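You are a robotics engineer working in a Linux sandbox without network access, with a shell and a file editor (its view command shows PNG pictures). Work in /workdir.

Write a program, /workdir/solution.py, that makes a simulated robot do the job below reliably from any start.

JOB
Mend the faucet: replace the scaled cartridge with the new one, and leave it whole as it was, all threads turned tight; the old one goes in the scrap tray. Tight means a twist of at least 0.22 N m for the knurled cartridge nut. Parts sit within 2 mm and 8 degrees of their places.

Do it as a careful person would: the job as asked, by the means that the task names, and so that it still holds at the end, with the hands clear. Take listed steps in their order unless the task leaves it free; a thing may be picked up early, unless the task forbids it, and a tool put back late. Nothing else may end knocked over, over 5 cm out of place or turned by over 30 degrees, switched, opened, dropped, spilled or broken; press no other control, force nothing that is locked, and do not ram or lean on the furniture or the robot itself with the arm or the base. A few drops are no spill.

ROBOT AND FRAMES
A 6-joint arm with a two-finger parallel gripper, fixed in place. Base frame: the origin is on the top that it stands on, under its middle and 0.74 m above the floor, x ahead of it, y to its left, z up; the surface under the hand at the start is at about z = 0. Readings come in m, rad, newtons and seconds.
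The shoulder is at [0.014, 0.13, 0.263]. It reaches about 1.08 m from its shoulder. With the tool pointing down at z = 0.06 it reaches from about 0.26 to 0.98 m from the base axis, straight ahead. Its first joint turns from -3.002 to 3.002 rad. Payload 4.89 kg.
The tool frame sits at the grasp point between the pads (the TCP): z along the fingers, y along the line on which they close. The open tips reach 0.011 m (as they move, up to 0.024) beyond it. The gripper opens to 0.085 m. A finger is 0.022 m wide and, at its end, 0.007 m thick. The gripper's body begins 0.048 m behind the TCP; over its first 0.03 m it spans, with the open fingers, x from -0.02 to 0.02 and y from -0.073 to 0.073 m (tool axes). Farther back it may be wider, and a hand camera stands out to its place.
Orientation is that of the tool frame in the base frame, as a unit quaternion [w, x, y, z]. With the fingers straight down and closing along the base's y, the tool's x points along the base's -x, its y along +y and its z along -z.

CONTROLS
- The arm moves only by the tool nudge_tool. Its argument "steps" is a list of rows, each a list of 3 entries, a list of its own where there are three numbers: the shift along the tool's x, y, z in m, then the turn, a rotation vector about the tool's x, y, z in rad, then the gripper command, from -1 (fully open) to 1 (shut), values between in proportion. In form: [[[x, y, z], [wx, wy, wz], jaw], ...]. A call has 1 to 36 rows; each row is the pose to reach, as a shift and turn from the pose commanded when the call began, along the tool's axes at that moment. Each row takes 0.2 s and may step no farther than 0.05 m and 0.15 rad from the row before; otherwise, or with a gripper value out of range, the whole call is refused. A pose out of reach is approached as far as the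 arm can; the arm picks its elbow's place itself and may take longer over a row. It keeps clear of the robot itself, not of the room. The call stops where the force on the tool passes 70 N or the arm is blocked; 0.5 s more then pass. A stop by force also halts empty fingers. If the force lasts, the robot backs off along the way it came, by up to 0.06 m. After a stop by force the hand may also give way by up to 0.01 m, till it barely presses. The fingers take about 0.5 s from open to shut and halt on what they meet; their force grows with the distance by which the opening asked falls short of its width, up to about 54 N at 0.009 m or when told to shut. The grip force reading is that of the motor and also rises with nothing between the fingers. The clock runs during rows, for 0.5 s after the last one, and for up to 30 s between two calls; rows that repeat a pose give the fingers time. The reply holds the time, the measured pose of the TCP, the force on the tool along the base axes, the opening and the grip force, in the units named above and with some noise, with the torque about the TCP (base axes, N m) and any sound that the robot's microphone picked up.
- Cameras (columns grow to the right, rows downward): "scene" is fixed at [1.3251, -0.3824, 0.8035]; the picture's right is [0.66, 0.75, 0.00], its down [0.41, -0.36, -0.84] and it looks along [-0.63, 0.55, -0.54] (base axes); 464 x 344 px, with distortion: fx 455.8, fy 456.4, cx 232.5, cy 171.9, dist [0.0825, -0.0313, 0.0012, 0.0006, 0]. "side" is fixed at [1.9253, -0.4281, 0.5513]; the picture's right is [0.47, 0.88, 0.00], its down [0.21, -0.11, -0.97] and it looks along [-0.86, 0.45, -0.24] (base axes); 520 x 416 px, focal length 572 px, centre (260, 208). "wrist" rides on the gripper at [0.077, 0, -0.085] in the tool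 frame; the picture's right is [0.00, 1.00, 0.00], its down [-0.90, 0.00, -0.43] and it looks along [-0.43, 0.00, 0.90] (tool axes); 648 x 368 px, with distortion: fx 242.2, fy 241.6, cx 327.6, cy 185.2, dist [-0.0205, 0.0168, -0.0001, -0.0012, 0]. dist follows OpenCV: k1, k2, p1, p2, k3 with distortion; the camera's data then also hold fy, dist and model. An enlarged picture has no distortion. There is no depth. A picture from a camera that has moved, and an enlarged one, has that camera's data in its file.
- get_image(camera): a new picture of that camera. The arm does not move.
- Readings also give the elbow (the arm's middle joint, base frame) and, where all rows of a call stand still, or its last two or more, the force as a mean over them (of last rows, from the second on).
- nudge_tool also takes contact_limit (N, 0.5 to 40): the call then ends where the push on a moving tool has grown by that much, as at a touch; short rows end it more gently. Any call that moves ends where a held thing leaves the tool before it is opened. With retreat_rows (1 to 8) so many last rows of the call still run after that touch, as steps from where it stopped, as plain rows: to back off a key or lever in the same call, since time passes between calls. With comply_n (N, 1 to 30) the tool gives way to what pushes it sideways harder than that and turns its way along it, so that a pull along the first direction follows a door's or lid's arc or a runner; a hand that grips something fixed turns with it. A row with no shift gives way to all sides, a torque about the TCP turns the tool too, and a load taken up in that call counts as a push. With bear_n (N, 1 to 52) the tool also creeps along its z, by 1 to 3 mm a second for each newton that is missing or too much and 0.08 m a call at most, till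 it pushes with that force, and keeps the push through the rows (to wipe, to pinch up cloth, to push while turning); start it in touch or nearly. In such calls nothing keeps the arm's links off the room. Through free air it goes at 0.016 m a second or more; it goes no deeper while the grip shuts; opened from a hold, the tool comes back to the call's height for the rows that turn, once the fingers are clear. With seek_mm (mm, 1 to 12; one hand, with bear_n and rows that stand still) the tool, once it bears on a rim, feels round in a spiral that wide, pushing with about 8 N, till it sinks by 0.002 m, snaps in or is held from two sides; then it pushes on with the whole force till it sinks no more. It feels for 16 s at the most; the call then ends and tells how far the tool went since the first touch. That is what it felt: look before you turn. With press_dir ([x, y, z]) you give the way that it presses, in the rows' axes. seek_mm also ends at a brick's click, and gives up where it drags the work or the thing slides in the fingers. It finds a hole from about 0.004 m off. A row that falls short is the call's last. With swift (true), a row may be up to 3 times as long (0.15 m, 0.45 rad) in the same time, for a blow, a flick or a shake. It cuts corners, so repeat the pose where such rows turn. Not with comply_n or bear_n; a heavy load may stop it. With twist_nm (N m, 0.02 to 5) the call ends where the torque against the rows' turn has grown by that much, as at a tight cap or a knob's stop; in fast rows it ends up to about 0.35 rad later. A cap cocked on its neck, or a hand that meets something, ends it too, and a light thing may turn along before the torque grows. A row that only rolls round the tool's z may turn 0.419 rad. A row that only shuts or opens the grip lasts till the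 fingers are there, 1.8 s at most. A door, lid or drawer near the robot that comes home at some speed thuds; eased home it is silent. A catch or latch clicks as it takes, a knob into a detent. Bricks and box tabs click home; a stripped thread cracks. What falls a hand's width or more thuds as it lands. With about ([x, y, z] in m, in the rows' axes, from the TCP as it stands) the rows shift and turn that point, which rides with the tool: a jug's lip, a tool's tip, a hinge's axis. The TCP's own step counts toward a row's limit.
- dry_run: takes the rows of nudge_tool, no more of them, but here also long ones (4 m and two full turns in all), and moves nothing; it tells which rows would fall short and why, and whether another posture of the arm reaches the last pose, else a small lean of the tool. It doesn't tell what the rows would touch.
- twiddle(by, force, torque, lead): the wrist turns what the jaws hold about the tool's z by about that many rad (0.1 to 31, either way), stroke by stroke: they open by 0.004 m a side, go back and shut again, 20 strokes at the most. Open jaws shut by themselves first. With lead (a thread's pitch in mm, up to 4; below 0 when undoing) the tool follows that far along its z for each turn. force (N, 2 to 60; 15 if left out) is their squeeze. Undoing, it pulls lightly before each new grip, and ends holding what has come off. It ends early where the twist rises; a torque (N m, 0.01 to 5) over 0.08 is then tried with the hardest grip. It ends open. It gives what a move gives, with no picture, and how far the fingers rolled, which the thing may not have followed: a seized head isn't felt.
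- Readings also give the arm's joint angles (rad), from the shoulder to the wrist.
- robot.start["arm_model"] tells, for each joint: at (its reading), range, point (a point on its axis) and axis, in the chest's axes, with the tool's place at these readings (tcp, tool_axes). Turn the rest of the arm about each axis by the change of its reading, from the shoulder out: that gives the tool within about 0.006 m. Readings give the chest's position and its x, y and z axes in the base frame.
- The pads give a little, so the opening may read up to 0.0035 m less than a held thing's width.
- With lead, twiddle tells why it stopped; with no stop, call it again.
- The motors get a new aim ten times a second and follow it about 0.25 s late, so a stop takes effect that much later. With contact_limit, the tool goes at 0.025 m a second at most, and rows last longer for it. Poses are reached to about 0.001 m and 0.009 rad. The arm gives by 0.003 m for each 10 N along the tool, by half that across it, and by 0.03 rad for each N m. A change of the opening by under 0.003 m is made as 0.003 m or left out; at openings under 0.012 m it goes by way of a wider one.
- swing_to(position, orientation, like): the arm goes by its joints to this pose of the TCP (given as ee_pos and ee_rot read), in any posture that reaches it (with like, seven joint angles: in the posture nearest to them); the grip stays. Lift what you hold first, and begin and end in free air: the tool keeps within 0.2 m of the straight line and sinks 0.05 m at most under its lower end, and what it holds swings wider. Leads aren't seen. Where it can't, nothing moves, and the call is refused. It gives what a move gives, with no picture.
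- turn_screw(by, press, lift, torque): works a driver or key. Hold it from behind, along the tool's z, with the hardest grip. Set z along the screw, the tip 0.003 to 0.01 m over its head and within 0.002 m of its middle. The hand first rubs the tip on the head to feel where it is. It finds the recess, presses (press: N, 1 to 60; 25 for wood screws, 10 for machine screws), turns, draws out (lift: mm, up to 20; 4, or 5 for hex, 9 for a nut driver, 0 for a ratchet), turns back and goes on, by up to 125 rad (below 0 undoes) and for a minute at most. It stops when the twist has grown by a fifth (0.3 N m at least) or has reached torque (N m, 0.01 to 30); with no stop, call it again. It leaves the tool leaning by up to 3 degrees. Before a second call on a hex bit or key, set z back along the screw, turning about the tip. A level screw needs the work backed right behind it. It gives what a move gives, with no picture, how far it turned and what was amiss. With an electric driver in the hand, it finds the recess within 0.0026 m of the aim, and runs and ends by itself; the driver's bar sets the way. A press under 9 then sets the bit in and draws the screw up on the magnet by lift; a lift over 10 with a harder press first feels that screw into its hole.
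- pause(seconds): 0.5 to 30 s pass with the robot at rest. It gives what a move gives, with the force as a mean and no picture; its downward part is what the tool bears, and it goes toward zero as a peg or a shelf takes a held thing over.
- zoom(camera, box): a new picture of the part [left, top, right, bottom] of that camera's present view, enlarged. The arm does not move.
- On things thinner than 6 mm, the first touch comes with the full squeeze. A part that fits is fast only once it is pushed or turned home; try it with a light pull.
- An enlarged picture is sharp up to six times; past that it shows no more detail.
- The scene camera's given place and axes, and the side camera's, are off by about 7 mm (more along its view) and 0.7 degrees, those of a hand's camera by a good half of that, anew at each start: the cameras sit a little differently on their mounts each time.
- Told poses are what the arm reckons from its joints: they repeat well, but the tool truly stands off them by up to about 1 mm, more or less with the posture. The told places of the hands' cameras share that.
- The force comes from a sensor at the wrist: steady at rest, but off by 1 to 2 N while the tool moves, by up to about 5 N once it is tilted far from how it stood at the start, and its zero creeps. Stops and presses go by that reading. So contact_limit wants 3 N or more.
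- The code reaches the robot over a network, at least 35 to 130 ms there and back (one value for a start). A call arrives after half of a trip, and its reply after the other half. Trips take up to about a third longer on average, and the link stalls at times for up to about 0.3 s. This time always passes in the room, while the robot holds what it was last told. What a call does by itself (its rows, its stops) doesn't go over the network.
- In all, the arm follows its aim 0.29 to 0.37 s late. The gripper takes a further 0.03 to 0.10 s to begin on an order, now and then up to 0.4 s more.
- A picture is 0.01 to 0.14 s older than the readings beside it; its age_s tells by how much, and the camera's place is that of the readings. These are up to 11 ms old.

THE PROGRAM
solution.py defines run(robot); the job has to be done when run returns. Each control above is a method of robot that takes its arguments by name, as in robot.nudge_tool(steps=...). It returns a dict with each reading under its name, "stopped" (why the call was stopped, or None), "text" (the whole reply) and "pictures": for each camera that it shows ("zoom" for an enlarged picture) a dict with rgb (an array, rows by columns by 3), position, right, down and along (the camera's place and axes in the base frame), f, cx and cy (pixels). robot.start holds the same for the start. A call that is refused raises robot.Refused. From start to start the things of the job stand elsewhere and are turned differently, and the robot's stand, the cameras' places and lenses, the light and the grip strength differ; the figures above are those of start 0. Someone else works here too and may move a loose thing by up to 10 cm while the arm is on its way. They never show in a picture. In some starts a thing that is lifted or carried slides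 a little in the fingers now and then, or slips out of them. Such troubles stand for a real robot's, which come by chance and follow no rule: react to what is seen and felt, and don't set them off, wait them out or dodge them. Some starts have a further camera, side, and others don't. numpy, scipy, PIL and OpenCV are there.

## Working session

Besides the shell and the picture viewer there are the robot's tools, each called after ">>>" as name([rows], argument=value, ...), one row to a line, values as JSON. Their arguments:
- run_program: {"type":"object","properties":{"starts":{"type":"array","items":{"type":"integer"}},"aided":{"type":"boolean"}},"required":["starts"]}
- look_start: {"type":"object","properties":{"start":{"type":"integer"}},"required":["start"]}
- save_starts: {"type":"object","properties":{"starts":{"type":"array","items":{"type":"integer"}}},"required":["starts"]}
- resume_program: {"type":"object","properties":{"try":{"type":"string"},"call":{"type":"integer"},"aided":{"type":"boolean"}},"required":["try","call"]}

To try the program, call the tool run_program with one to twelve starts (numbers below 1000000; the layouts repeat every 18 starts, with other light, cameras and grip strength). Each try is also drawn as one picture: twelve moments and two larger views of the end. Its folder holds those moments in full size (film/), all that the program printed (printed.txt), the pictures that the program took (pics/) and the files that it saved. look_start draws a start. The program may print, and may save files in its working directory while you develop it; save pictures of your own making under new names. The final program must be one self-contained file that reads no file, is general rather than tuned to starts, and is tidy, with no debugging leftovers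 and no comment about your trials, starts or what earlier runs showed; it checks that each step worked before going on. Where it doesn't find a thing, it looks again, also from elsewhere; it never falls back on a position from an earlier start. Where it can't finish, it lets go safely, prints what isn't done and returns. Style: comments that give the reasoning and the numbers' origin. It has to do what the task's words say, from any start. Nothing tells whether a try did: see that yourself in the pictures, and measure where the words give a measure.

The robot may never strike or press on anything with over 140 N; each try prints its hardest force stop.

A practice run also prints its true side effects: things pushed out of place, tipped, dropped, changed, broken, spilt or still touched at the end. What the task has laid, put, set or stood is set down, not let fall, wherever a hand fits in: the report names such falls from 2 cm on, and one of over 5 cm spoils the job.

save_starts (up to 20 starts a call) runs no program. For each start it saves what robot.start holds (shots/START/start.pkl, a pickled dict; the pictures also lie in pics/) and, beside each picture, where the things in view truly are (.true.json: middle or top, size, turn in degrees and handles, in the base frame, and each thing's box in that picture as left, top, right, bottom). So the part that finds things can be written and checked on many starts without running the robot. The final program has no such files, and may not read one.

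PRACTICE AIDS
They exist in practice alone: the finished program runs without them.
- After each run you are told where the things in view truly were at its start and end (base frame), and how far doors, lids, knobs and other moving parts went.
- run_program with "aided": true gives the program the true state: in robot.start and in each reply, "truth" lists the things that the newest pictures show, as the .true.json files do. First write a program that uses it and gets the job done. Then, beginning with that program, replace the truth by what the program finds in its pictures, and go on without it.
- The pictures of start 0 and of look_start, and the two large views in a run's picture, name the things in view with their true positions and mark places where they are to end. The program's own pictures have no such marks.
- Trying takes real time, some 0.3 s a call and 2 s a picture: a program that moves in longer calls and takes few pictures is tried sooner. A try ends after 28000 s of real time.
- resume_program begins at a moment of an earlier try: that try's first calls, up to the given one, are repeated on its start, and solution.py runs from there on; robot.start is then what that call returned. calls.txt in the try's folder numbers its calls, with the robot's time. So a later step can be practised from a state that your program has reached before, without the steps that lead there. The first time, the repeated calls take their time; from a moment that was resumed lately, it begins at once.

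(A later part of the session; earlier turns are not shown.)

```bash
cd /workdir; d=$(ls -d runs/* | tail -1); grep -v "^  rows.*gap=[0-9.]*$" $d/printed.txt | cut -c1-200 | head -70; ls $d | head -5
```

```text
SNAP on mixer faucet lever mixer faucet lever (array([27.7,  0.3, 63.3]), -6.0, 0)
  rows t=27.0 p=521.0 333.7 161.0 d=-0.1 -0.2 -0.1 az=-96.0 q7=-1.08 F=0.4 0.4 -0.3 T=-0.03 0.04 -0.02 gap=0.042 heard: pop
SNAP held mixer faucet lever mixer faucet lever (array([27.7,  0.2, 12.1]), -6.0, 0)
SPOT (np.float64(0.026949457871873302), array([0.3843, 0.271 , 0.    ]), np.float64(4.084516052302787))
SNAP low mixer faucet lever mixer faucet lever (array([27.8,  0.6, 11.9]), -36.0, 0)
  stop t=32.8 p=384.2 271.4 37.1 d=-0.1 0.4 -0.0 az=-126.0 q7=-0.57 F=0.4 0.0 0.2 T=-0.02 0.02 0.01 gap=0.042 TOUCH
SNAP parked mixer faucet lever mixer faucet lever (array([28. ,  0.3, 67. ]), -36.0, 0)
SNAP on faucet sleeve faucet sleeve (array([-0.2,  0. , 64.9]), -6.0, 0)
  rows t=41.4 p=521.2 333.9 127.4 d=0.2 -0.0 0.4 az=-96.0 q7=-1.08 F=0.5 0.0 -0.4 T=0.02 0.09 0.00 gap=0.046 heard: pop
SNAP held faucet sleeve faucet sleeve (array([ 0.4,  0.2, 10.6]), -6.0, 0)
SPOT (np.float64(0.026307078638800552), array([0.3611, 0.4024, 0.    ]), np.float64(-1.675516083758666))
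SNAP low faucet sleeve faucet sleeve (array([-0.3,  1. , 10.6]), -6.0, 0)
  stop t=47.5 p=361.6 402.5 38.6 d=0.5 0.1 0.0 az=-96.0 q7=-0.81 F=-0.6 0.9 1.0 T=-0.07 -0.07 0.03 gap=0.046 TOUCH
SNAP parked faucet sleeve faucet sleeve (array([-0.8, -0. , 65.1]), -6.0, 0)
SNAP on knurled cartridge nut knurled cartridge nut (array([-0.3,  0.3, 65.9]), -6.0, 0)
SNAP held knurled cartridge nut knurled cartridge nut (array([-0.2, -0.5, 12.5]), -113.0, 0)
SPOT (np.float64(0.01289634623627239), array([0.6024, 0.2295, 0.    ]), np.float64(5.907445105893757))
SNAP low knurled cartridge nut knurled cartridge nut (array([-0.2, -0. , 11.8]), -143.0, 0)
  stop t=103.7 p=602.7 229.4 35.5 d=0.2 -0.0 -0.0 az=-21.5 q7=-2.60 F=-0.7 0.1 0.6 T=-0.03 -0.07 0.01 gap=0.0392 TOUCH
SNAP parked knurled cartridge nut knurled cartridge nut (array([ 0.7, -0.2, 67. ]), -143.0, 0)
SNAP on scaled cartridge scaled cartridge (array([ 1.7,  0.8, 68. ]), -6.0, 0)
SNAP held scaled cartridge scaled cartridge (array([ 1.5,  0.3, 37.9]), -6.0, 0)
SNAP low scaled cartridge scaled cartridge (array([ 2. ,  0.1, 37.8]), -6.0, 0)
  stop t=116.9 p=722.0 252.3 82.9 d=-0.0 -0.7 -0.0 az=-5.9 q7=-2.86 F=-0.3 -0.1 0.9 T=0.03 0.00 -0.01 gap=0.0079 TOUCH
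SNAP parked scaled cartridge scaled cartridge (array([ 1.7,  0.6, 93.3]), -6.0, 0)
SNAP top new cartridge new cartridge (array([ 76.2,   0.3, 148.9]), 87.0, 0)
SNAP on new cartridge new cartridge (array([-1.9,  0.7, 74. ]), 87.0, 0)
MOVED new cartridge [0.721, 0.41, 0.041] [0.721, 0.409, 0.062] 87.0 0
SNAP lifted new cartridge new cartridge (array([-1.1,  0.7, 37.6]), 87.0, 0)
MOVED new cartridge [0.721, 0.409, 0.062] [0.551, 0.331, 0.152] -6.0 0
SNAP held new cartridge new cartridge (array([-0.8, -0.3, 37.8]), -6.0, 0)
  stop t=134.0 p=521.3 334.6 144.7 d=0.2 0.1 -0.0 az=174.0 q7=0.49 F=0.1 0.3 1.6 T=-0.06 -0.01 0.02 gap=0.0079 TOUCH
MOVED new cartridge [0.551, 0.331, 0.152] [0.522, 0.334, 0.107] -6.0 0
SNAP put new cartridge (array([-0.8, -0.6, 37.7]), -6.0, 0)
SNAP seated new cartridge new cartridge (array([-0.8, -0.5, 68.5]), -6.0, 0)
SNAP fetch knurled cartridge nut knurled cartridge nut (array([ 1.3, -0.3, 66.8]), -143.0, 0)
SNAP lifted knurled cartridge nut knurled cartridge nut (array([ 0.2,  0. , 12.3]), -143.0, 0)
SNAP held knurled cartridge nut knurled cartridge nut (array([-0.2, -0.3, 11.7]), -112.0, 0)
  stop t=149.6 p=520.5 334.1 120.9 d=-0.1 0.1 -0.0 az=8.6 q7=-2.90 F=0.8 -0.2 1.2 T=0.05 0.02 0.00 gap=0.0387 TOUCH
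SNAP put knurled cartridge nut (array([ 0.4,  0.2, 11.9]), -112.0, 0)
  stop t=186.9 p=521.0 334.7 116.3 d=0.0 0.0 0.0 az=-86.5 q7=-1.24 F=-2.3 -0.2 0.5 T=0.30 -0.53 -0.27 gap=0.0392 stopped in row 16: the torque grew by the amount asked; the commanded pose is now the m
SNAP seated knurled cartridge nut knurled cartridge nut (array([ 0.4, -0.2, 66.1]), -121.0, 0)
SNAP fetch faucet sleeve faucet sleeve (array([-0.5, -0.9, 65.3]), -6.0, 0)
SNAP lifted faucet sleeve faucet sleeve (array([-1.2,  0.2, 11. ]), -6.0, 0)
SNAP held faucet sleeve faucet sleeve (array([-1.7,  0.2,  4.4]), -6.0, 0)
  stop t=204.7 p=521.2 332.7 110.5 d=0.2 0.4 -0.0 az=-96.0 q7=-1.08 F=-1.1 0.4 1.7 T=-0.03 -0.12 0.01 gap=0.0455 TOUCH
  stop t=206.4 p=520.8 332.8 109.3 d=-0.2 0.5 0.0 az=-96.0 q7=-1.08 F=-2.3 2.4 1.1 T=-0.02 0.00 -0.01 gap=0.0455 heard: snap TOUCH
SNAP seated faucet sleeve faucet sleeve (array([-0. , -0.3, 65.4]), -6.0, 0)
SNAP fetch mixer faucet lever mixer faucet lever (array([27.3,  2.3, 67.2]), -36.0, 0)
SNAP lifted mixer faucet lever mixer faucet lever (array([28.5,  0.9, 12. ]), -36.0, 1)
SNAP held mixer faucet lever mixer faucet lever (array([28.5,  0.1, 12.1]), -6.0, 0)
  stop t=221.1 p=521.0 334.3 150.9 d=-0.1 0.4 0.0 az=-96.1 q7=-1.07 F=-0.5 -0.1 1.6 T=0.02 0.02 0.01 gap=0.042 TOUCH
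  stop t=222.8 p=521.1 334.5 150.9 d=0.0 0.6 0.0 az=-96.1 q7=-1.07 F=-0.6 0.0 2.8 T=-0.05 -0.03 0.00 gap=0.042 TOUCH
  rows t=224.9 p=521.1 334.8 142.9 d=0.0 0.6 9.0 az=-96.1 q7=-1.08 F=-8.2 -1.0 33.0 T=-0.05 0.21 0.02 gap=0.042 heard: snap
SNAP seated mixer faucet lever mixer faucet lever (array([27.6,  0.2, 58.3]), -6.0, 0)
calls.txt
film
film.png
pics
printed.txt
```

```bash
cd /workdir; ls runs/013_start0 | head -8; ls runs/013_start0 | wc -l; du -sh runs/013_start0; df -h . | tail -1; sed -n '/t=18[6-9]/p;/t=19[0-5]/p' runs/013_start0/printed.txt | cut -c1-150
```

```text
calls.txt
film
film.png
pics
printed.txt
rec001.pkl
rec002.pkl
rec003.pkl
50
48M	runs/013_start0
/dev/vda        252G  1.6G   80G   2% /
  stop t=186.9 p=521.0 334.7 116.3 d=0.0 0.0 0.0 az=-86.5 q7=-1.24 F=-2.3 -0.2 0.5 T=0.30 -0.53 -0.27 gap=0.0392 stopped in row 16: the torque grew by
  rows t=188.0 p=521.0 334.7 116.3 d=0.0 0.0 0.0 az=-88.8 q7=-1.22 F=2.1 0.9 0.1 T=0.02 -0.10 0.37 gap=0.0387
  rows t=189.0 p=521.0 334.8 116.3 d=0.0 0.1 0.0 az=-91.1 q7=-1.19 F=-1.4 -0.9 2.6 T=-0.12 0.19 0.46 gap=0.0387
  rows t=190.1 p=521.0 334.7 116.3 d=0.0 0.0 0.0 az=-91.1 q7=-1.18 F=-0.6 0.4 0.7 T=-0.06 -0.07 0.00 gap=0.0601
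  rows t=191.1 p=520.7 334.5 170.1 d=0.1 0.2 0.1 az=-90.9 q7=-1.18 F=0.2 -0.1 0.1 T=0.01 0.03 -0.03 gap=0.0601
  rows t=193.4 p=360.2 401.6 94.3 d=-0.7 -0.5 0.2 az=-95.8 q7=-0.82 F=-0.3 0.6 -0.3 T=-0.10 -0.03 0.01 gap=0.0601
  rows t=194.6 p=361.0 401.1 39.3 d=0.0 -0.6 0.2 az=-96.0 q7=-0.81 F=0.5 0.0 0.3 T=0.00 0.08 0.01 gap=0.0601
```

>>> run_program(starts=[2,3,4,5,6,7,8,9,10,12,14,15], aided=true)

```text
start 2: the program crashed; ended at 180 s after 116 calls; force stops 0; side effects: none; picture: runs/014_start2/film.png
truly, at the start (base frame, m): mixer faucet body middle [0.378, 0.122, 0.057], turned 25.0 degrees; new cartridge middle [0.616, 0.183, 0.041], turned 104.0 degrees; faucet sleeve middle [0.364, 0.152, 0.105], turned 25.0 degrees; mixer faucet lever middle [0.376, 0.126, 0.137], turned 25.0 degrees; mixer scrap top [0.617, 0.054, 0.016], turned 115.0 degrees; scrap tray middle [0.617, 0.054, 0.023], turned 115.0 degrees; beige work board middle [0.457, 0.122, 0.006], turned -16.0 degrees; mesh strainer middle [0.79, 0.0, 0.01], turned -9.0 degrees
truly, at the end (base frame, m): mixer faucet body middle [0.378, 0.122, 0.057], turned 25.0 degrees; new cartridge middle [0.366, 0.152, 0.107], turned 25.0 degrees; knurled cartridge nut middle [0.489, 0.117, 0.031], turned -169.0 degrees; faucet sleeve middle [0.296, 0.275, 0.029], turned -5.0 degrees; mixer faucet lever middle [0.524, 0.192, 0.025], turned 115.0 degrees; scaled cartridge middle [0.619, 0.054, 0.045], turned 25.0 degrees; mixer scrap top [0.617, 0.054, 0.016], turned 115.0 degrees; beige work board middle [0.457, 0.122, 0.006], turned -16.0 degrees; faucet leaflet middle [0.455, 0.471, 0.133], turned 9.0 degrees; salts carton middle [-0.155, 0.395, 0.01], turned -85.0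 degrees; scrap tray middle [0.617, 0.054, 0.023], turned 115.0 degrees
.1 0.1 T=0.00 -0.01 0.02 gap=0.0396
  rows t=159.1 p=363.6 152.7 174.9 d=-0.0 0.2 -0.1 az=115.1 q7=1.19 F=-0.1 0.1 -0.2 T=-0.01 0.00 0.01 gap=0.04
MOVED new cartridge [0.366, 0.152, 0.129] [0.366, 0.152, 0.107] 25.0 0
SNAP seated new cartridge new cartridge (array([-1.7,  1.6, 67.9]), 25.0, 0)
  rows t=162.2 p=495.7 56.2 91.0 d=-0.4 0.0 0.0 az=19.3 q7=2.62 F=0.4 -0.2 0.1 T=0.06 0.07 0.01 gap=0.0548
SNAP fetch knurled cartridge nut knurled cartridge nut (array([ 14.3, -40.1,  59.2]), -43.0, 90)
  rows t=163.7 p=496.9 97.7 38.6 d=0.6 -0.9 1.8 az=19.3 q7=2.72 F=1.7 -4.7 6.7 T=0.00 0.04 -0.03 gap=0.0612
  rows t=169.4 p=496.4 98.2 37.1 d=0.1 -0.4 0.3 az=19.3 q7=2.73 F=1.0 -1.2 5.8 T=0.07 0.11 0.01 gap=0.0352
  stop t=170.5 p=495.5 99.7 55.1 d=0.0 0.0 0.0 az=19.1 q7=2.73 F=0.0 -0.2 -0.5 T=0.04 0.01 0.00 gap=0.0356 stopped in row 1: the held thing left the tool; the commanded pose is now the measured one
SNAP lifted knurled cartridge nut knurled cartridge nut (array([ -1.4, -18.9,  24. ]), -173.0, 90)
  rows t=175.8 p=334.3 157.7 180.1 d=0.1 -0.1 0.1 az=-10.5 q7=-2.87 F=0.6 0.2 -0.1 T=0.00 0.07 0.01 gap=0.0356
SNAP held knurled cartridge nut knurled cartridge nut (array([159.2,  11.4, 149.5]), -169.0, 90)
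  rows t=177.2 p=209.9 192.1 180.3 d=0.2 -0.0 0.1 az=-10.5 q7=-2.63 F=0.2 0.0 0.0 T=0.02 0.03 0.01 gap=0.0356
  rows t=178.1 p=209.9 192.4 145.3 d=0.2 0.2 0.2 az=-10.4 q7=-2.63 F=0.1 0.2 0.1 T=-0.03 0.02 0.03 gap=0.0356
  rows t=179.7 p=209.6 192.4 133.2 d=0.0 0.2 16.2 az=-10.4 q7=-2.63 F=0.3 0.2 -0.1 T=-0.01 0.04 0.04 gap=0.0356 out of reach, approached as far as the arm can: row 4 (row 4: the arm would meet the robot's body; short by 0.003 m and 0.0 rad)
Traceback (most recent call last):
  File "solution.py", line 253, in run
    put(NU,.145,.11,4); snap('put',at(c,.115),.07,NU)
                        ~~~~^^^^^^^^^^^^^^^^^^^^^^^^^
  File "solution.py", line 156, in snap
    r=robot.zoom(camera='wrist',box=[int(max(0,u-h*1.75)),int(max(0,w-h)),int(min(648,u+h*1.75)),int(min(368,w+h))]); pic=r['pictures']['zoom']
Refused: -165 is not a number from 0 to 368

start 3: the program ran to its end; ended at 231 s after 168 calls; force stops 0; side effects: none; picture: runs/014_start3/film.png
truly, at the start (base frame, m): mixer faucet body middle [0.391, 0.299, 0.057], turned -55.0 degrees; new cartridge middle [0.644, 0.324, 0.041], turned 168.0 degrees; faucet sleeve middle [0.418, 0.318, 0.105], turned -55.0 degrees; mixer faucet lever middle [0.394, 0.302, 0.137], turned -55.0 degrees; mixer scrap top [0.6, 0.219, 0.016], turned -2.0 degrees; scrap tray middle [0.6, 0.219, 0.023], turned -2.0 degrees; beige work board middle [0.437, 0.285, 0.006], turned -2.0 degrees
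truly, at the end (base frame, m): mixer faucet body middle [0.391, 0.299, 0.057], turned -55.0 degrees; new cartridge middle [0.418, 0.317, 0.107], turned -55.0 degrees; faucet sleeve middle [0.417, 0.318, 0.105], turned -55.0 degrees; mixer faucet lever middle [0.394, 0.301, 0.137], turned -55.0 degrees; scaled cartridge middle [0.602, 0.218, 0.045], turned -55.0 degrees; mixer scrap top [0.6, 0.219, 0.016], turned -2.0 degrees; beige work board middle [0.437, 0.285, 0.006], turned -2.0 degrees; faucet leaflet middle [0.386, 0.555, 0.133], turned -2.0 degrees; scrap tray middle [0.6, 0.219, 0.023], turned -2.0 degrees; mesh strainer middle [0.74, 0.1, 0.01], turned -9.0 degrees
4.1 p=417.3 318.8 180.8 d=0.0 0.3 0.3 az=-144.9 q7=-0.17 F=0.6 0.2 -0.3 T=-0.01 0.10 0.00 gap=0.0461
  rows t=204.9 p=416.9 318.2 150.4 d=-0.3 -0.1 0.3 az=-144.9 q7=-0.17 F=0.3 0.3 0.1 T=-0.04 0.04 0.02 gap=0.0461
  stop t=207.7 p=417.0 318.3 116.1 d=-0.3 -0.1 -0.0 az=-144.9 q7=-0.17 F=-0.3 -0.7 1.4 T=-0.05 0.01 0.01 gap=0.0461 TOUCH
  stop t=209.3 p=417.1 317.7 114.8 d=-0.2 -0.7 0.0 az=-144.9 q7=-0.17 F=-1.2 -2.0 -1.2 T=-0.01 0.10 0.03 gap=0.0461 heard: snap TOUCH
  rows t=210.3 p=417.6 318.8 115.9 d=0.3 0.4 1.1 az=-144.9 q7=-0.17 F=0.2 0.2 0.5 T=-0.01 0.04 0.01 gap=0.0598
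  rows t=211.3 p=416.4 317.1 171.0 d=-0.5 -0.1 0.7 az=-144.9 q7=-0.17 F=0.1 0.1 -0.4 T=0.00 0.03 0.00 gap=0.0598
SNAP seated faucet sleeve faucet sleeve (array([-1. ,  0.4, 66. ]), -55.0, 0)
  rows t=214.1 p=277.5 336.7 92.0 d=-0.1 0.0 0.0 az=155.0 q7=1.09 F=0.3 0.4 0.1 T=-0.04 0.05 0.02 gap=0.0598
SNAP fetch mixer faucet lever mixer faucet lever (array([28.4,  0.4, 66.9]), -115.0, 0)
  rows t=215.2 p=278.0 336.8 37.0 d=0.1 -0.1 0.0 az=155.1 q7=1.09 F=0.1 0.3 0.3 T=-0.02 0.03 0.02 gap=0.0598
  rows t=216.9 p=277.9 336.8 37.2 d=0.0 -0.1 0.2 az=155.1 q7=1.09 F=-0.2 0.0 1.5 T=0.01 -0.04 0.02 gap=0.0421
  rows t=217.7 p=278.0 336.9 57.2 d=0.1 -0.0 0.1 az=155.1 q7=1.09 F=0.0 0.2 -0.8 T=-0.03 0.01 0.01 gap=0.0421
SNAP lifted mixer faucet lever mixer faucet lever (array([28.7,  0.1, 12.1]), -114.0, 0)
  rows t=220.6 p=413.7 357.9 195.4 d=0.3 -0.2 0.3 az=-145.0 q7=-0.09 F=-0.3 -0.4 -0.7 T=0.06 -0.04 0.00 gap=0.0421
SNAP held mixer faucet lever mixer faucet lever (array([29.1, -0.3, 11.4]), -54.0, 0)
  rows t=221.6 p=416.6 318.7 195.2 d=-0.5 0.1 -0.1 az=-145.0 q7=-0.17 F=0.0 0.1 -0.3 T=-0.01 0.02 0.01 gap=0.0421
  rows t=222.5 p=417.9 318.7 168.3 d=0.4 0.1 0.2 az=-145.0 q7=-0.17 F=-0.5 0.1 0.0 T=0.00 -0.05 0.01 gap=0.0421
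  stop t=224.1 p=417.4 318.3 158.9 d=-0.1 -0.3 0.0 az=-145.0 q7=-0.17 F=0.3 0.3 -0.9 T=-0.05 0.05 -0.01 gap=0.0421 TOUCH
  stop t=226.2 p=417.7 318.3 150.3 d=0.2 -0.3 0.0 az=-145.0 q7=-0.17 F=-0.6 -0.2 2.1 T=0.00 -0.05 0.02 gap=0.0421 TOUCH
  stop t=228.3 p=418.5 318.6 145.4 d=1.0 0.0 0.0 az=-145.0 q7=-0.17 F=1.5 1.7 -5.0 T=-0.04 -0.16 0.01 gap=0.0421 heard: snap TOUCH
  rows t=229.8 p=418.5 318.7 145.4 d=1.0 0.1 0.0 az=-145.0 q7=-0.17 F=-0.4 0.0 0.2 T=0.01 -0.05 0.01 gap=0.0598
  rows t=230.9 p=417.1 317.4 201.8 d=0.1 -0.4 1.3 az=-145.0 q7=-0.17 F=-0.2 -0.1 0.0 T=0.02 -0.01 0.00 gap=0.0598
SNAP seated mixer faucet lever mixer faucet lever (array([28.3, -0.2, 64.8]), -55.0, 0)

start 4: the program ran to its end; ended at 244 s after 169 calls; force stops 0; side effects: none; picture: runs/014_start4/film.png
truly, at the start (base frame, m): mixer faucet body middle [0.407, 0.187, 0.057], turned -9.0 degrees; new cartridge middle [0.635, 0.197, 0.041], turned 81.0 degrees; faucet sleeve middle [0.412, 0.22, 0.105], turned -9.0 degrees; mixer faucet lever middle [0.408, 0.192, 0.137], turned -9.0 degrees; mixer scrap top [0.557, 0.132, 0.016], turned 4.0 degrees; faucet leaflet middle [0.498, 0.519, 0.133], turned 6.0 degrees; beige work board middle [0.451, 0.194, 0.006], turned -13.0 degrees; scrap tray middle [0.557, 0.132, 0.023], turned 4.0 degrees
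truly, at the end (base frame, m): mixer faucet body middle [0.407, 0.188, 0.057], turned -8.0 degrees; new cartridge middle [0.414, 0.22, 0.107], turned -8.0 degrees; faucet sleeve middle [0.412, 0.22, 0.105], turned -9.0 degrees; mixer faucet lever middle [0.408, 0.192, 0.137], turned -8.0 degrees; scaled cartridge middle [0.558, 0.132, 0.045], turned -8.0 degrees; mixer scrap top [0.557, 0.132, 0.016], turned 4.0 degrees; beige work board middle [0.451, 0.194, 0.006], turned -13.0 degrees; scrap tray middle [0.557, 0.132, 0.023], turned 4.0 degrees; faucet leaflet middle [0.498, 0.519, 0.133], turned 6.0 degrees
6.3 p=411.8 218.6 179.7 d=-0.1 0.4 -0.1 az=-98.7 q7=-1.20 F=-0.4 0.9 0.1 T=-0.14 -0.05 -0.01 gap=0.0461
  rows t=217.2 p=411.6 218.6 150.7 d=-0.2 0.4 0.5 az=-98.7 q7=-1.19 F=0.1 -0.2 0.6 T=0.04 0.01 0.01 gap=0.0461
  stop t=220.1 p=411.7 218.2 116.4 d=-0.2 0.2 -0.0 az=-98.7 q7=-1.20 F=0.3 0.1 2.2 T=0.00 0.01 -0.01 gap=0.0461 TOUCH
  stop t=221.7 p=411.7 218.5 115.0 d=-0.2 0.5 0.0 az=-98.7 q7=-1.20 F=0.1 -0.4 1.8 T=0.04 0.01 -0.02 gap=0.0461 heard: snap TOUCH
  rows t=222.8 p=411.6 218.5 115.0 d=-0.3 0.5 0.0 az=-98.7 q7=-1.20 F=0.3 -0.5 1.2 T=0.06 0.04 -0.02 gap=0.0595
  rows t=223.9 p=411.1 219.9 169.9 d=-0.3 -0.2 -0.1 az=-98.7 q7=-1.19 F=0.0 -0.2 0.5 T=0.01 -0.02 -0.03 gap=0.0595
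SNAP seated faucet sleeve faucet sleeve (array([-0.1, -0.9, 64.9]), -9.0, 0)
  rows t=226.8 p=270.5 221.0 92.4 d=0.1 -0.0 0.3 az=-159.0 q7=-0.01 F=-0.2 0.2 0.5 T=-0.02 -0.05 0.00 gap=0.0595
SNAP fetch mixer faucet lever mixer faucet lever (array([29.5, -0.3, 67.5]), -68.0, 0)
  rows t=228.2 p=269.2 220.6 37.0 d=-0.2 -0.1 0.0 az=-158.0 q7=-0.03 F=0.2 0.8 0.1 T=-0.12 0.02 0.00 gap=0.0595
  rows t=230.0 p=269.3 220.6 37.0 d=-0.1 -0.1 0.0 az=-158.0 q7=-0.03 F=-0.1 -0.2 0.3 T=0.03 -0.03 -0.01 gap=0.042
  rows t=230.9 p=269.6 220.5 56.5 d=0.1 -0.1 -0.3 az=-158.1 q7=-0.03 F=-0.6 -0.2 -0.8 T=0.04 -0.09 -0.02 gap=0.042
SNAP lifted mixer faucet lever mixer faucet lever (array([28.6,  0.2, 11.4]), -68.0, 0)
  rows t=233.7 p=380.2 244.4 194.9 d=0.1 -0.2 -0.1 az=-98.0 q7=-1.12 F=-0.2 0.0 -0.1 T=-0.02 -0.04 0.00 gap=0.042
SNAP held mixer faucet lever mixer faucet lever (array([28.7,  0.3, 11.9]), -8.0, 0)
  rows t=234.7 p=412.4 220.8 194.8 d=0.1 0.4 -0.1 az=-97.9 q7=-1.20 F=-0.5 -0.2 -0.4 T=0.00 -0.09 -0.01 gap=0.042
  rows t=235.7 p=412.7 220.6 167.9 d=0.3 0.3 -0.1 az=-97.9 q7=-1.20 F=0.1 -0.2 -0.1 T=0.02 0.02 -0.03 gap=0.042
  stop t=237.2 p=412.5 220.4 158.3 d=0.2 0.1 -0.0 az=-97.9 q7=-1.20 F=-0.6 0.9 1.5 T=-0.10 -0.02 -0.01 gap=0.042 TOUCH
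  stop t=238.9 p=412.2 220.7 149.9 d=-0.1 0.4 0.0 az=-97.9 q7=-1.20 F=-0.1 -0.1 2.1 T=0.08 -0.05 0.00 gap=0.042 TOUCH
  rows t=241.1 p=412.1 221.3 142.5 d=-0.2 0.7 8.7 az=-97.9 q7=-1.20 F=-8.9 -0.9 36.6 T=-0.07 0.18 -0.01 gap=0.042 heard: snap
  rows t=243.0 p=412.1 221.3 142.3 d=-0.2 0.7 8.6 az=-97.9 q7=-1.20 F=-0.1 0.3 0.4 T=-0.08 -0.03 0.00 gap=0.0605
  rows t=244.2 p=411.7 219.1 195.3 d=-0.2 -0.6 -3.3 az=-97.8 q7=-1.21 F=-0.8 -0.3 -0.3 T=0.04 -0.11 0.00 gap=0.0605
SNAP seated mixer faucet lever mixer faucet lever (array([27.4, -0. , 58.3]), -8.0, 0)

start 5: the program ran to its end; ended at 241 s after 167 calls; force stops 0; side effects: none; picture: runs/014_start5/film.png
truly, at the start (base frame, m): mixer faucet body middle [0.397, 0.212, 0.057], turned -49.0 degrees; new cartridge middle [0.473, 0.383, 0.041], turned -6.0 degrees; faucet sleeve middle [0.422, 0.233, 0.105], turned -49.0 degrees; mixer faucet lever middle [0.4, 0.215, 0.137], turned -49.0 degrees; mixer scrap top [0.598, 0.286, 0.016], turned 3.0 degrees; faucet leaflet middle [0.389, 0.536, 0.133], turned 1.0 degrees
truly, at the end (base frame, m): mixer faucet body middle [0.397, 0.212, 0.057], turned -49.0 degrees; new cartridge middle [0.423, 0.232, 0.107], turned -49.0 degrees; faucet sleeve middle [0.422, 0.233, 0.105], turned -169.0 degrees; mixer faucet lever middle [0.401, 0.215, 0.137], turned -49.0 degrees; scaled cartridge middle [0.598, 0.285, 0.045], turned -49.0 degrees; mixer scrap top [0.598, 0.286, 0.016], turned 3.0 degrees; beige work board middle [0.446, 0.256, 0.006], turned -6.0 degrees; scrap tray middle [0.598, 0.286, 0.023], turned 3.0 degrees; faucet leaflet middle [0.389, 0.536, 0.133], turned 1.0 degrees; mesh strainer middle [0.79, 0.1, 0.01], turned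 -9.0 degrees
t=212.8 p=422.2 234.3 180.1 d=0.2 0.1 0.1 az=101.1 q7=1.63 F=-0.5 -0.5 -0.3 T=0.08 -0.07 -0.02 gap=0.046
  rows t=213.8 p=422.1 234.0 149.9 d=0.1 -0.1 -0.1 az=101.2 q7=1.63 F=-0.6 -0.4 0.0 T=0.05 -0.09 -0.01 gap=0.046
  stop t=216.6 p=422.4 234.6 116.2 d=0.5 0.5 -0.0 az=101.2 q7=1.63 F=0.1 -0.2 0.0 T=0.04 0.06 -0.01 gap=0.046 TOUCH
  stop t=218.2 p=422.1 234.6 114.8 d=0.2 0.5 0.0 az=101.2 q7=1.63 F=0.1 0.3 -1.4 T=0.01 -0.02 -0.03 gap=0.046 heard: snap TOUCH
  rows t=219.4 p=422.1 234.1 115.8 d=0.2 0.0 1.0 az=101.2 q7=1.63 F=0.1 0.1 0.4 T=-0.01 0.03 -0.01 gap=0.0595
  rows t=220.6 p=421.8 232.9 170.6 d=-0.2 -0.2 0.4 az=101.2 q7=1.63 F=-0.7 1.0 0.2 T=-0.13 -0.09 -0.02 gap=0.0595
SNAP seated faucet sleeve faucet sleeve (array([ 0.1,  0.2, 65.6]), -169.0, 0)
  rows t=223.6 p=283.7 278.0 92.5 d=-0.2 -0.1 0.4 az=-169.1 q7=0.32 F=0.0 -0.8 1.1 T=0.12 0.00 0.00 gap=0.0595
SNAP fetch mixer faucet lever mixer faucet lever (array([28. ,  0.3, 67.6]), -79.0, 0)
  rows t=224.8 p=283.9 278.2 37.3 d=-0.1 -0.2 0.2 az=-169.0 q7=0.32 F=-0.7 -0.5 0.1 T=0.06 -0.08 -0.01 gap=0.0595
  rows t=226.7 p=283.8 278.1 37.3 d=-0.2 -0.3 0.2 az=-169.0 q7=0.32 F=-0.5 -0.2 0.3 T=0.04 -0.06 -0.01 gap=0.042
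  rows t=227.6 p=283.7 278.2 56.9 d=-0.2 -0.2 -0.1 az=-169.1 q7=0.32 F=0.0 -0.1 -1.4 T=0.02 0.00 -0.04 gap=0.042
SNAP lifted mixer faucet lever mixer faucet lever (array([28.2,  0.1, 12. ]), -79.0, 0)
  rows t=230.2 p=414.0 272.8 195.2 d=-0.1 0.2 0.1 az=-139.0 q7=-0.36 F=-0.4 0.5 -1.6 T=-0.07 -0.06 -0.01 gap=0.042
SNAP held mixer faucet lever mixer faucet lever (array([29. ,  0.3, 12.1]), -49.0, 0)
  rows t=231.2 p=422.6 233.9 195.9 d=0.1 0.6 0.5 az=-139.0 q7=-0.46 F=-0.6 -0.3 -0.4 T=0.04 -0.07 -0.01 gap=0.042
  rows t=232.1 p=422.6 233.4 168.1 d=0.1 0.2 0.1 az=-139.0 q7=-0.46 F=0.9 0.2 -0.5 T=-0.02 0.13 0.00 gap=0.042
  stop t=233.8 p=422.3 233.2 158.9 d=-0.2 0.0 0.0 az=-139.0 q7=-0.46 F=-0.2 -0.8 -0.8 T=0.10 -0.01 -0.02 gap=0.042 TOUCH
  stop t=235.9 p=422.2 233.0 150.7 d=-0.3 -0.2 0.0 az=-139.0 q7=-0.46 F=-1.3 -0.5 1.5 T=0.00 -0.08 -0.02 gap=0.042 TOUCH
  rows t=238.1 p=423.0 233.6 143.4 d=0.3 0.3 9.4 az=-139.0 q7=-0.46 F=-8.9 -2.0 36.6 T=0.02 0.05 0.01 gap=0.042 heard: snap
  rows t=240.1 p=423.0 233.6 143.3 d=0.3 0.3 9.3 az=-139.0 q7=-0.46 F=-0.4 -0.1 0.0 T=0.00 -0.05 -0.01 gap=0.0605
  rows t=241.2 p=421.9 233.2 195.9 d=-0.1 0.1 -2.9 az=-138.9 q7=-0.46 F=0.3 -0.6 -1.1 T=0.08 0.04 -0.02 gap=0.0605
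SNAP seated mixer faucet lever mixer faucet lever (array([28. ,  0.2, 58.7]), -49.0, 0)

start 6: the program ran to its end; ended at 242 s after 166 calls; force stops 0; side effects: none; picture: runs/014_start6/film.png
truly, at the start (base frame, m): mixer faucet body middle [0.382, 0.138, 0.057], turned -4.0 degrees; new cartridge middle [0.666, 0.202, 0.041], turned 71.0 degrees; faucet sleeve middle [0.385, 0.171, 0.105], turned -4.0 degrees; mixer faucet lever middle [0.382, 0.143, 0.137], turned -4.0 degrees; mixer scrap top [0.616, 0.068, 0.016], turned -8.0 degrees; faucet leaflet middle [0.471, 0.473, 0.133], turned 7.0 degrees; beige work board middle [0.461, 0.15, 0.006], turned -8.0 degrees
truly, at the end (base frame, m): mixer faucet body middle [0.382, 0.138, 0.057], turned -4.0 degrees; new cartridge middle [0.386, 0.171, 0.107], turned -4.0 degrees; faucet sleeve middle [0.384, 0.171, 0.105], turned -94.0 degrees; mixer faucet lever middle [0.382, 0.143, 0.137], turned -4.0 degrees; scaled cartridge middle [0.618, 0.068, 0.045], turned -5.0 degrees; mixer scrap top [0.616, 0.068, 0.016], turned -8.0 degrees; beige work board middle [0.461, 0.149, 0.006], turned -8.0 degrees; scrap tray middle [0.616, 0.068, 0.023], turned -8.0 degrees; faucet leaflet middle [0.471, 0.473, 0.133], turned 7.0 degrees
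7 F=-0.7 -0.3 -0.1 T=0.02 -0.08 0.00 gap=0.0459
SNAP held faucet sleeve faucet sleeve (array([ 0.8, -0.1, 10.6]), -95.0, 0)
  rows t=216.1 p=384.8 171.5 181.3 d=-0.0 0.3 0.5 az=176.0 q7=0.18 F=-0.1 -0.2 -1.0 T=0.03 0.00 0.00 gap=0.0459
  rows t=217.0 p=384.7 171.4 149.9 d=-0.1 0.2 -0.1 az=176.0 q7=0.18 F=-0.5 -0.1 -0.6 T=0.02 -0.06 0.03 gap=0.0459
  stop t=219.9 p=384.9 171.3 116.1 d=0.1 0.2 -0.0 az=176.0 q7=0.18 F=0.5 -0.5 -0.3 T=0.07 0.07 0.00 gap=0.0459 TOUCH
  stop t=221.3 p=384.7 170.9 114.7 d=-0.1 -0.2 0.0 az=176.0 q7=0.18 F=-0.9 -1.1 -0.2 T=0.02 0.01 0.00 gap=0.0459 heard: snap TOUCH
  rows t=222.4 p=384.8 171.2 115.6 d=0.0 0.1 0.9 az=176.0 q7=0.18 F=0.1 -0.1 -0.2 T=0.00 0.02 0.00 gap=0.06
  rows t=223.5 p=384.5 170.9 170.7 d=-0.0 -0.1 0.5 az=176.0 q7=0.18 F=-0.5 0.0 -0.5 T=0.00 -0.06 -0.01 gap=0.06
SNAP seated faucet sleeve faucet sleeve (array([ 0.6, -0.1, 65.7]), -94.0, 0)
  rows t=226.3 p=542.2 206.7 92.3 d=-0.4 0.7 0.2 az=-124.0 q7=-0.83 F=0.2 0.2 -0.2 T=-0.03 0.03 0.01 gap=0.06
SNAP fetch mixer faucet lever mixer faucet lever (array([28.9, -1. , 67.3]), -35.0, 0)
  rows t=227.5 p=543.4 206.0 37.4 d=0.0 0.5 0.3 az=-125.0 q7=-0.81 F=-0.2 -0.9 -0.7 T=0.13 -0.02 -0.02 gap=0.06
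  rows t=229.5 p=543.3 206.0 37.8 d=-0.1 0.5 0.7 az=-125.0 q7=-0.81 F=-0.7 -0.2 -0.5 T=0.01 -0.07 0.00 gap=0.042
  rows t=230.4 p=542.8 205.7 57.5 d=-0.4 0.2 0.4 az=-125.0 q7=-0.81 F=-0.2 -1.2 -1.4 T=0.18 -0.04 0.00 gap=0.042
SNAP lifted mixer faucet lever mixer faucet lever (array([29. ,  0.2, 12.5]), -35.0, 0)
  rows t=233.2 p=350.3 193.0 195.3 d=-0.1 -0.3 0.2 az=-93.9 q7=-1.32 F=0.1 -0.6 -0.9 T=0.10 0.03 0.00 gap=0.042
SNAP held mixer faucet lever mixer faucet lever (array([29.1,  0.4, 13.2]), -3.0, 0)
  rows t=234.2 p=384.4 171.0 195.0 d=0.1 -0.4 -0.2 az=-93.9 q7=-1.40 F=-0.8 -0.5 -1.3 T=0.07 -0.10 0.00 gap=0.042
  rows t=235.2 p=384.7 171.6 168.1 d=0.3 0.0 0.1 az=-93.8 q7=-1.40 F=-0.6 -1.3 -0.8 T=0.18 -0.08 0.00 gap=0.042
  stop t=237.2 p=384.7 171.2 151.3 d=0.3 -0.4 -0.0 az=-93.8 q7=-1.40 F=0.1 0.1 1.7 T=0.01 0.04 0.01 gap=0.042 TOUCH
  stop t=238.8 p=384.7 171.6 150.3 d=0.3 0.0 0.0 az=-93.8 q7=-1.39 F=-0.2 0.5 -0.4 T=0.02 -0.04 -0.06 gap=0.042 heard: snap TOUCH
  rows t=240.3 p=384.7 171.6 150.2 d=0.3 0.0 -0.1 az=-93.8 q7=-1.39 F=-0.2 0.1 -0.7 T=0.00 -0.02 0.00 gap=0.06
  rows t=241.5 p=383.8 170.9 200.7 d=-0.1 -0.1 0.5 az=-93.8 q7=-1.40 F=-0.5 -0.7 -0.3 T=0.10 -0.07 -0.01 gap=0.06
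SNAP seated mixer faucet lever mixer faucet lever (array([28.1,  0.1, 63.6]), -4.0, 0)

start 7: the program ran to its end; ended at 238 s after 168 calls; force stops 0; side effects: none; picture: runs/014_start7/film.png
truly, at the start (base frame, m): mixer faucet body middle [0.466, 0.273, 0.057], turned 8.0 degrees; new cartridge middle [0.594, 0.375, 0.041], turned -91.0 degrees; faucet sleeve middle [0.462, 0.305, 0.105], turned 8.0 degrees; mixer faucet lever middle [0.466, 0.277, 0.137], turned 8.0 degrees; mixer scrap top [0.67, 0.228, 0.016], turned 2.0 degrees
truly, at the end (base frame, m): mixer faucet body middle [0.466, 0.273, 0.057], turned 8.0 degrees; new cartridge middle [0.463, 0.305, 0.107], turned 8.0 degrees; faucet sleeve middle [0.462, 0.305, 0.105], turned 38.0 degrees; mixer faucet lever middle [0.465, 0.277, 0.137], turned 8.0 degrees; scaled cartridge middle [0.672, 0.229, 0.045], turned 8.0 degrees; mixer scrap top [0.671, 0.227, 0.016], turned 2.0 degrees; beige work board middle [0.504, 0.283, 0.006], turned 2.0 degrees; scrap tray middle [0.671, 0.227, 0.023], turned 2.0 degrees; faucet leaflet middle [0.536, 0.588, 0.133], turned 0.0 degrees
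 9.7]), 38.0, 0)
  rows t=211.4 p=462.3 304.2 179.8 d=0.1 -0.6 0.1 az=-52.0 q7=-1.86 F=0.3 0.2 -0.6 T=-0.04 0.05 -0.01 gap=0.046
  rows t=212.2 p=462.1 304.4 149.9 d=-0.1 -0.5 -0.1 az=-52.0 q7=-1.86 F=0.6 -0.5 -0.2 T=0.06 0.11 0.01 gap=0.046
  stop t=215.1 p=462.0 305.1 115.9 d=-0.2 0.1 0.0 az=-52.0 q7=-1.86 F=0.0 0.3 0.9 T=-0.02 0.04 0.00 gap=0.046 TOUCH
  stop t=216.6 p=461.4 305.3 114.6 d=-0.8 0.3 0.0 az=-52.0 q7=-1.85 F=-1.9 0.8 -0.2 T=-0.08 0.06 -0.02 gap=0.046 heard: snap TOUCH
  rows t=218.1 p=461.4 305.3 114.6 d=-0.8 0.3 0.0 az=-52.0 q7=-1.85 F=0.3 -0.1 -0.2 T=0.02 0.06 0.01 gap=0.0595
  rows t=219.2 p=461.6 305.9 170.8 d=0.1 0.1 0.6 az=-52.0 q7=-1.85 F=0.4 -0.1 -0.3 T=0.01 0.06 -0.01 gap=0.06
SNAP seated faucet sleeve faucet sleeve (array([ 1. ,  0.4, 65.8]), 38.0, 0)
  rows t=222.1 p=339.9 234.5 92.3 d=-0.1 -0.3 0.2 az=-142.1 q7=-0.34 F=0.9 0.0 0.0 T=0.01 0.12 0.01 gap=0.0595
SNAP fetch mixer faucet lever mixer faucet lever (array([26.5, -0.3, 67.4]), -52.0, 0)
  rows t=223.2 p=341.4 235.3 37.3 d=-0.0 -0.2 0.2 az=-141.9 q7=-0.35 F=0.6 -0.4 0.4 T=0.04 0.08 0.01 gap=0.0595
  rows t=224.9 p=341.3 235.3 37.5 d=-0.1 -0.2 0.4 az=-141.9 q7=-0.35 F=0.8 0.1 0.1 T=-0.02 0.08 0.00 gap=0.042
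  rows t=225.8 p=341.1 235.3 56.9 d=-0.3 -0.2 -0.1 az=-141.9 q7=-0.35 F=0.3 0.2 -1.3 T=-0.03 0.05 -0.01 gap=0.042
SNAP lifted mixer faucet lever mixer faucet lever (array([28.9,  0.7, 11.9]), -52.0, 0)
  rows t=228.5 p=424.7 320.3 194.8 d=0.1 0.3 -0.1 az=-82.0 q7=-1.27 F=0.7 -0.2 -1.1 T=0.04 0.12 -0.02 gap=0.042
SNAP held mixer faucet lever mixer faucet lever (array([28.6, -0.3, 11.8]), 8.0, 0)
  rows t=229.4 p=462.0 305.2 195.2 d=0.2 0.1 0.3 az=-82.0 q7=-1.33 F=0.0 0.3 -0.9 T=-0.07 0.00 0.00 gap=0.042
  rows t=230.3 p=462.0 305.5 168.1 d=0.2 0.3 0.1 az=-82.0 q7=-1.33 F=0.1 0.1 -0.4 T=-0.02 0.01 0.01 gap=0.042
  stop t=232.3 p=461.7 305.8 150.8 d=-0.0 0.7 -0.0 az=-82.0 q7=-1.33 F=0.2 0.0 1.4 T=0.02 0.09 -0.01 gap=0.042 TOUCH
  stop t=234.0 p=461.7 305.8 150.8 d=-0.0 0.7 0.0 az=-82.0 q7=-1.33 F=-0.3 0.0 2.6 T=0.04 0.06 0.01 gap=0.042 TOUCH
  stop t=236.1 p=461.3 306.0 147.3 d=-0.4 0.9 0.0 az=-82.0 q7=-1.33 F=0.9 0.4 -4.3 T=0.07 0.01 0.04 gap=0.042 heard: snap TOUCH
  rows t=237.1 p=461.3 304.7 149.1 d=-0.4 -0.4 1.8 az=-82.0 q7=-1.33 F=0.5 0.1 -0.1 T=0.00 0.06 -0.02 gap=0.0595
  rows t=238.2 p=461.4 304.7 201.8 d=-0.4 -0.2 1.3 az=-82.0 q7=-1.33 F=0.3 0.0 -0.3 T=0.00 0.04 -0.03 gap=0.0595
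SNAP seated mixer faucet lever mixer faucet lever (array([28.1,  0.3, 64.7]), 8.0, 0)

start 8: the program ran to its end; ended at 248 s after 174 calls; force stops 0; side effects: none; picture: runs/014_start8/film.png
truly, at the start (base frame, m): mixer faucet body middle [0.418, 0.229, 0.057], turned 42.0 degrees; new cartridge middle [0.556, 0.296, 0.041], turned 173.0 degrees; faucet sleeve middle [0.397, 0.254, 0.105], turned 42.0 degrees; mixer faucet lever middle [0.416, 0.232, 0.137], turned 42.0 degrees; mixer scrap top [0.651, 0.218, 0.016], turned -21.0 degrees; faucet leaflet middle [0.377, 0.525, 0.133], turned -10.0 degrees; beige work board middle [0.446, 0.217, 0.006], turned 1.0 degrees; scrap tray middle [0.651, 0.218, 0.023], turned -21.0 degrees
truly, at the end (base frame, m): mixer faucet body middle [0.418, 0.229, 0.057], turned 42.0 degrees; new cartridge middle [0.398, 0.254, 0.107], turned 42.0 degrees; faucet sleeve middle [0.396, 0.254, 0.105], turned -18.0 degrees; mixer faucet lever middle [0.417, 0.232, 0.139], turned 43.0 degrees; scaled cartridge middle [0.652, 0.221, 0.045], turned 42.0 degrees; mixer scrap top [0.651, 0.218, 0.016], turned -21.0 degrees; beige work board middle [0.446, 0.217, 0.006], turned 1.0 degrees; faucet leaflet middle [0.377, 0.525, 0.133], turned -10.0 degrees; scrap tray middle [0.651, 0.218, 0.023], turned -21.0 degrees
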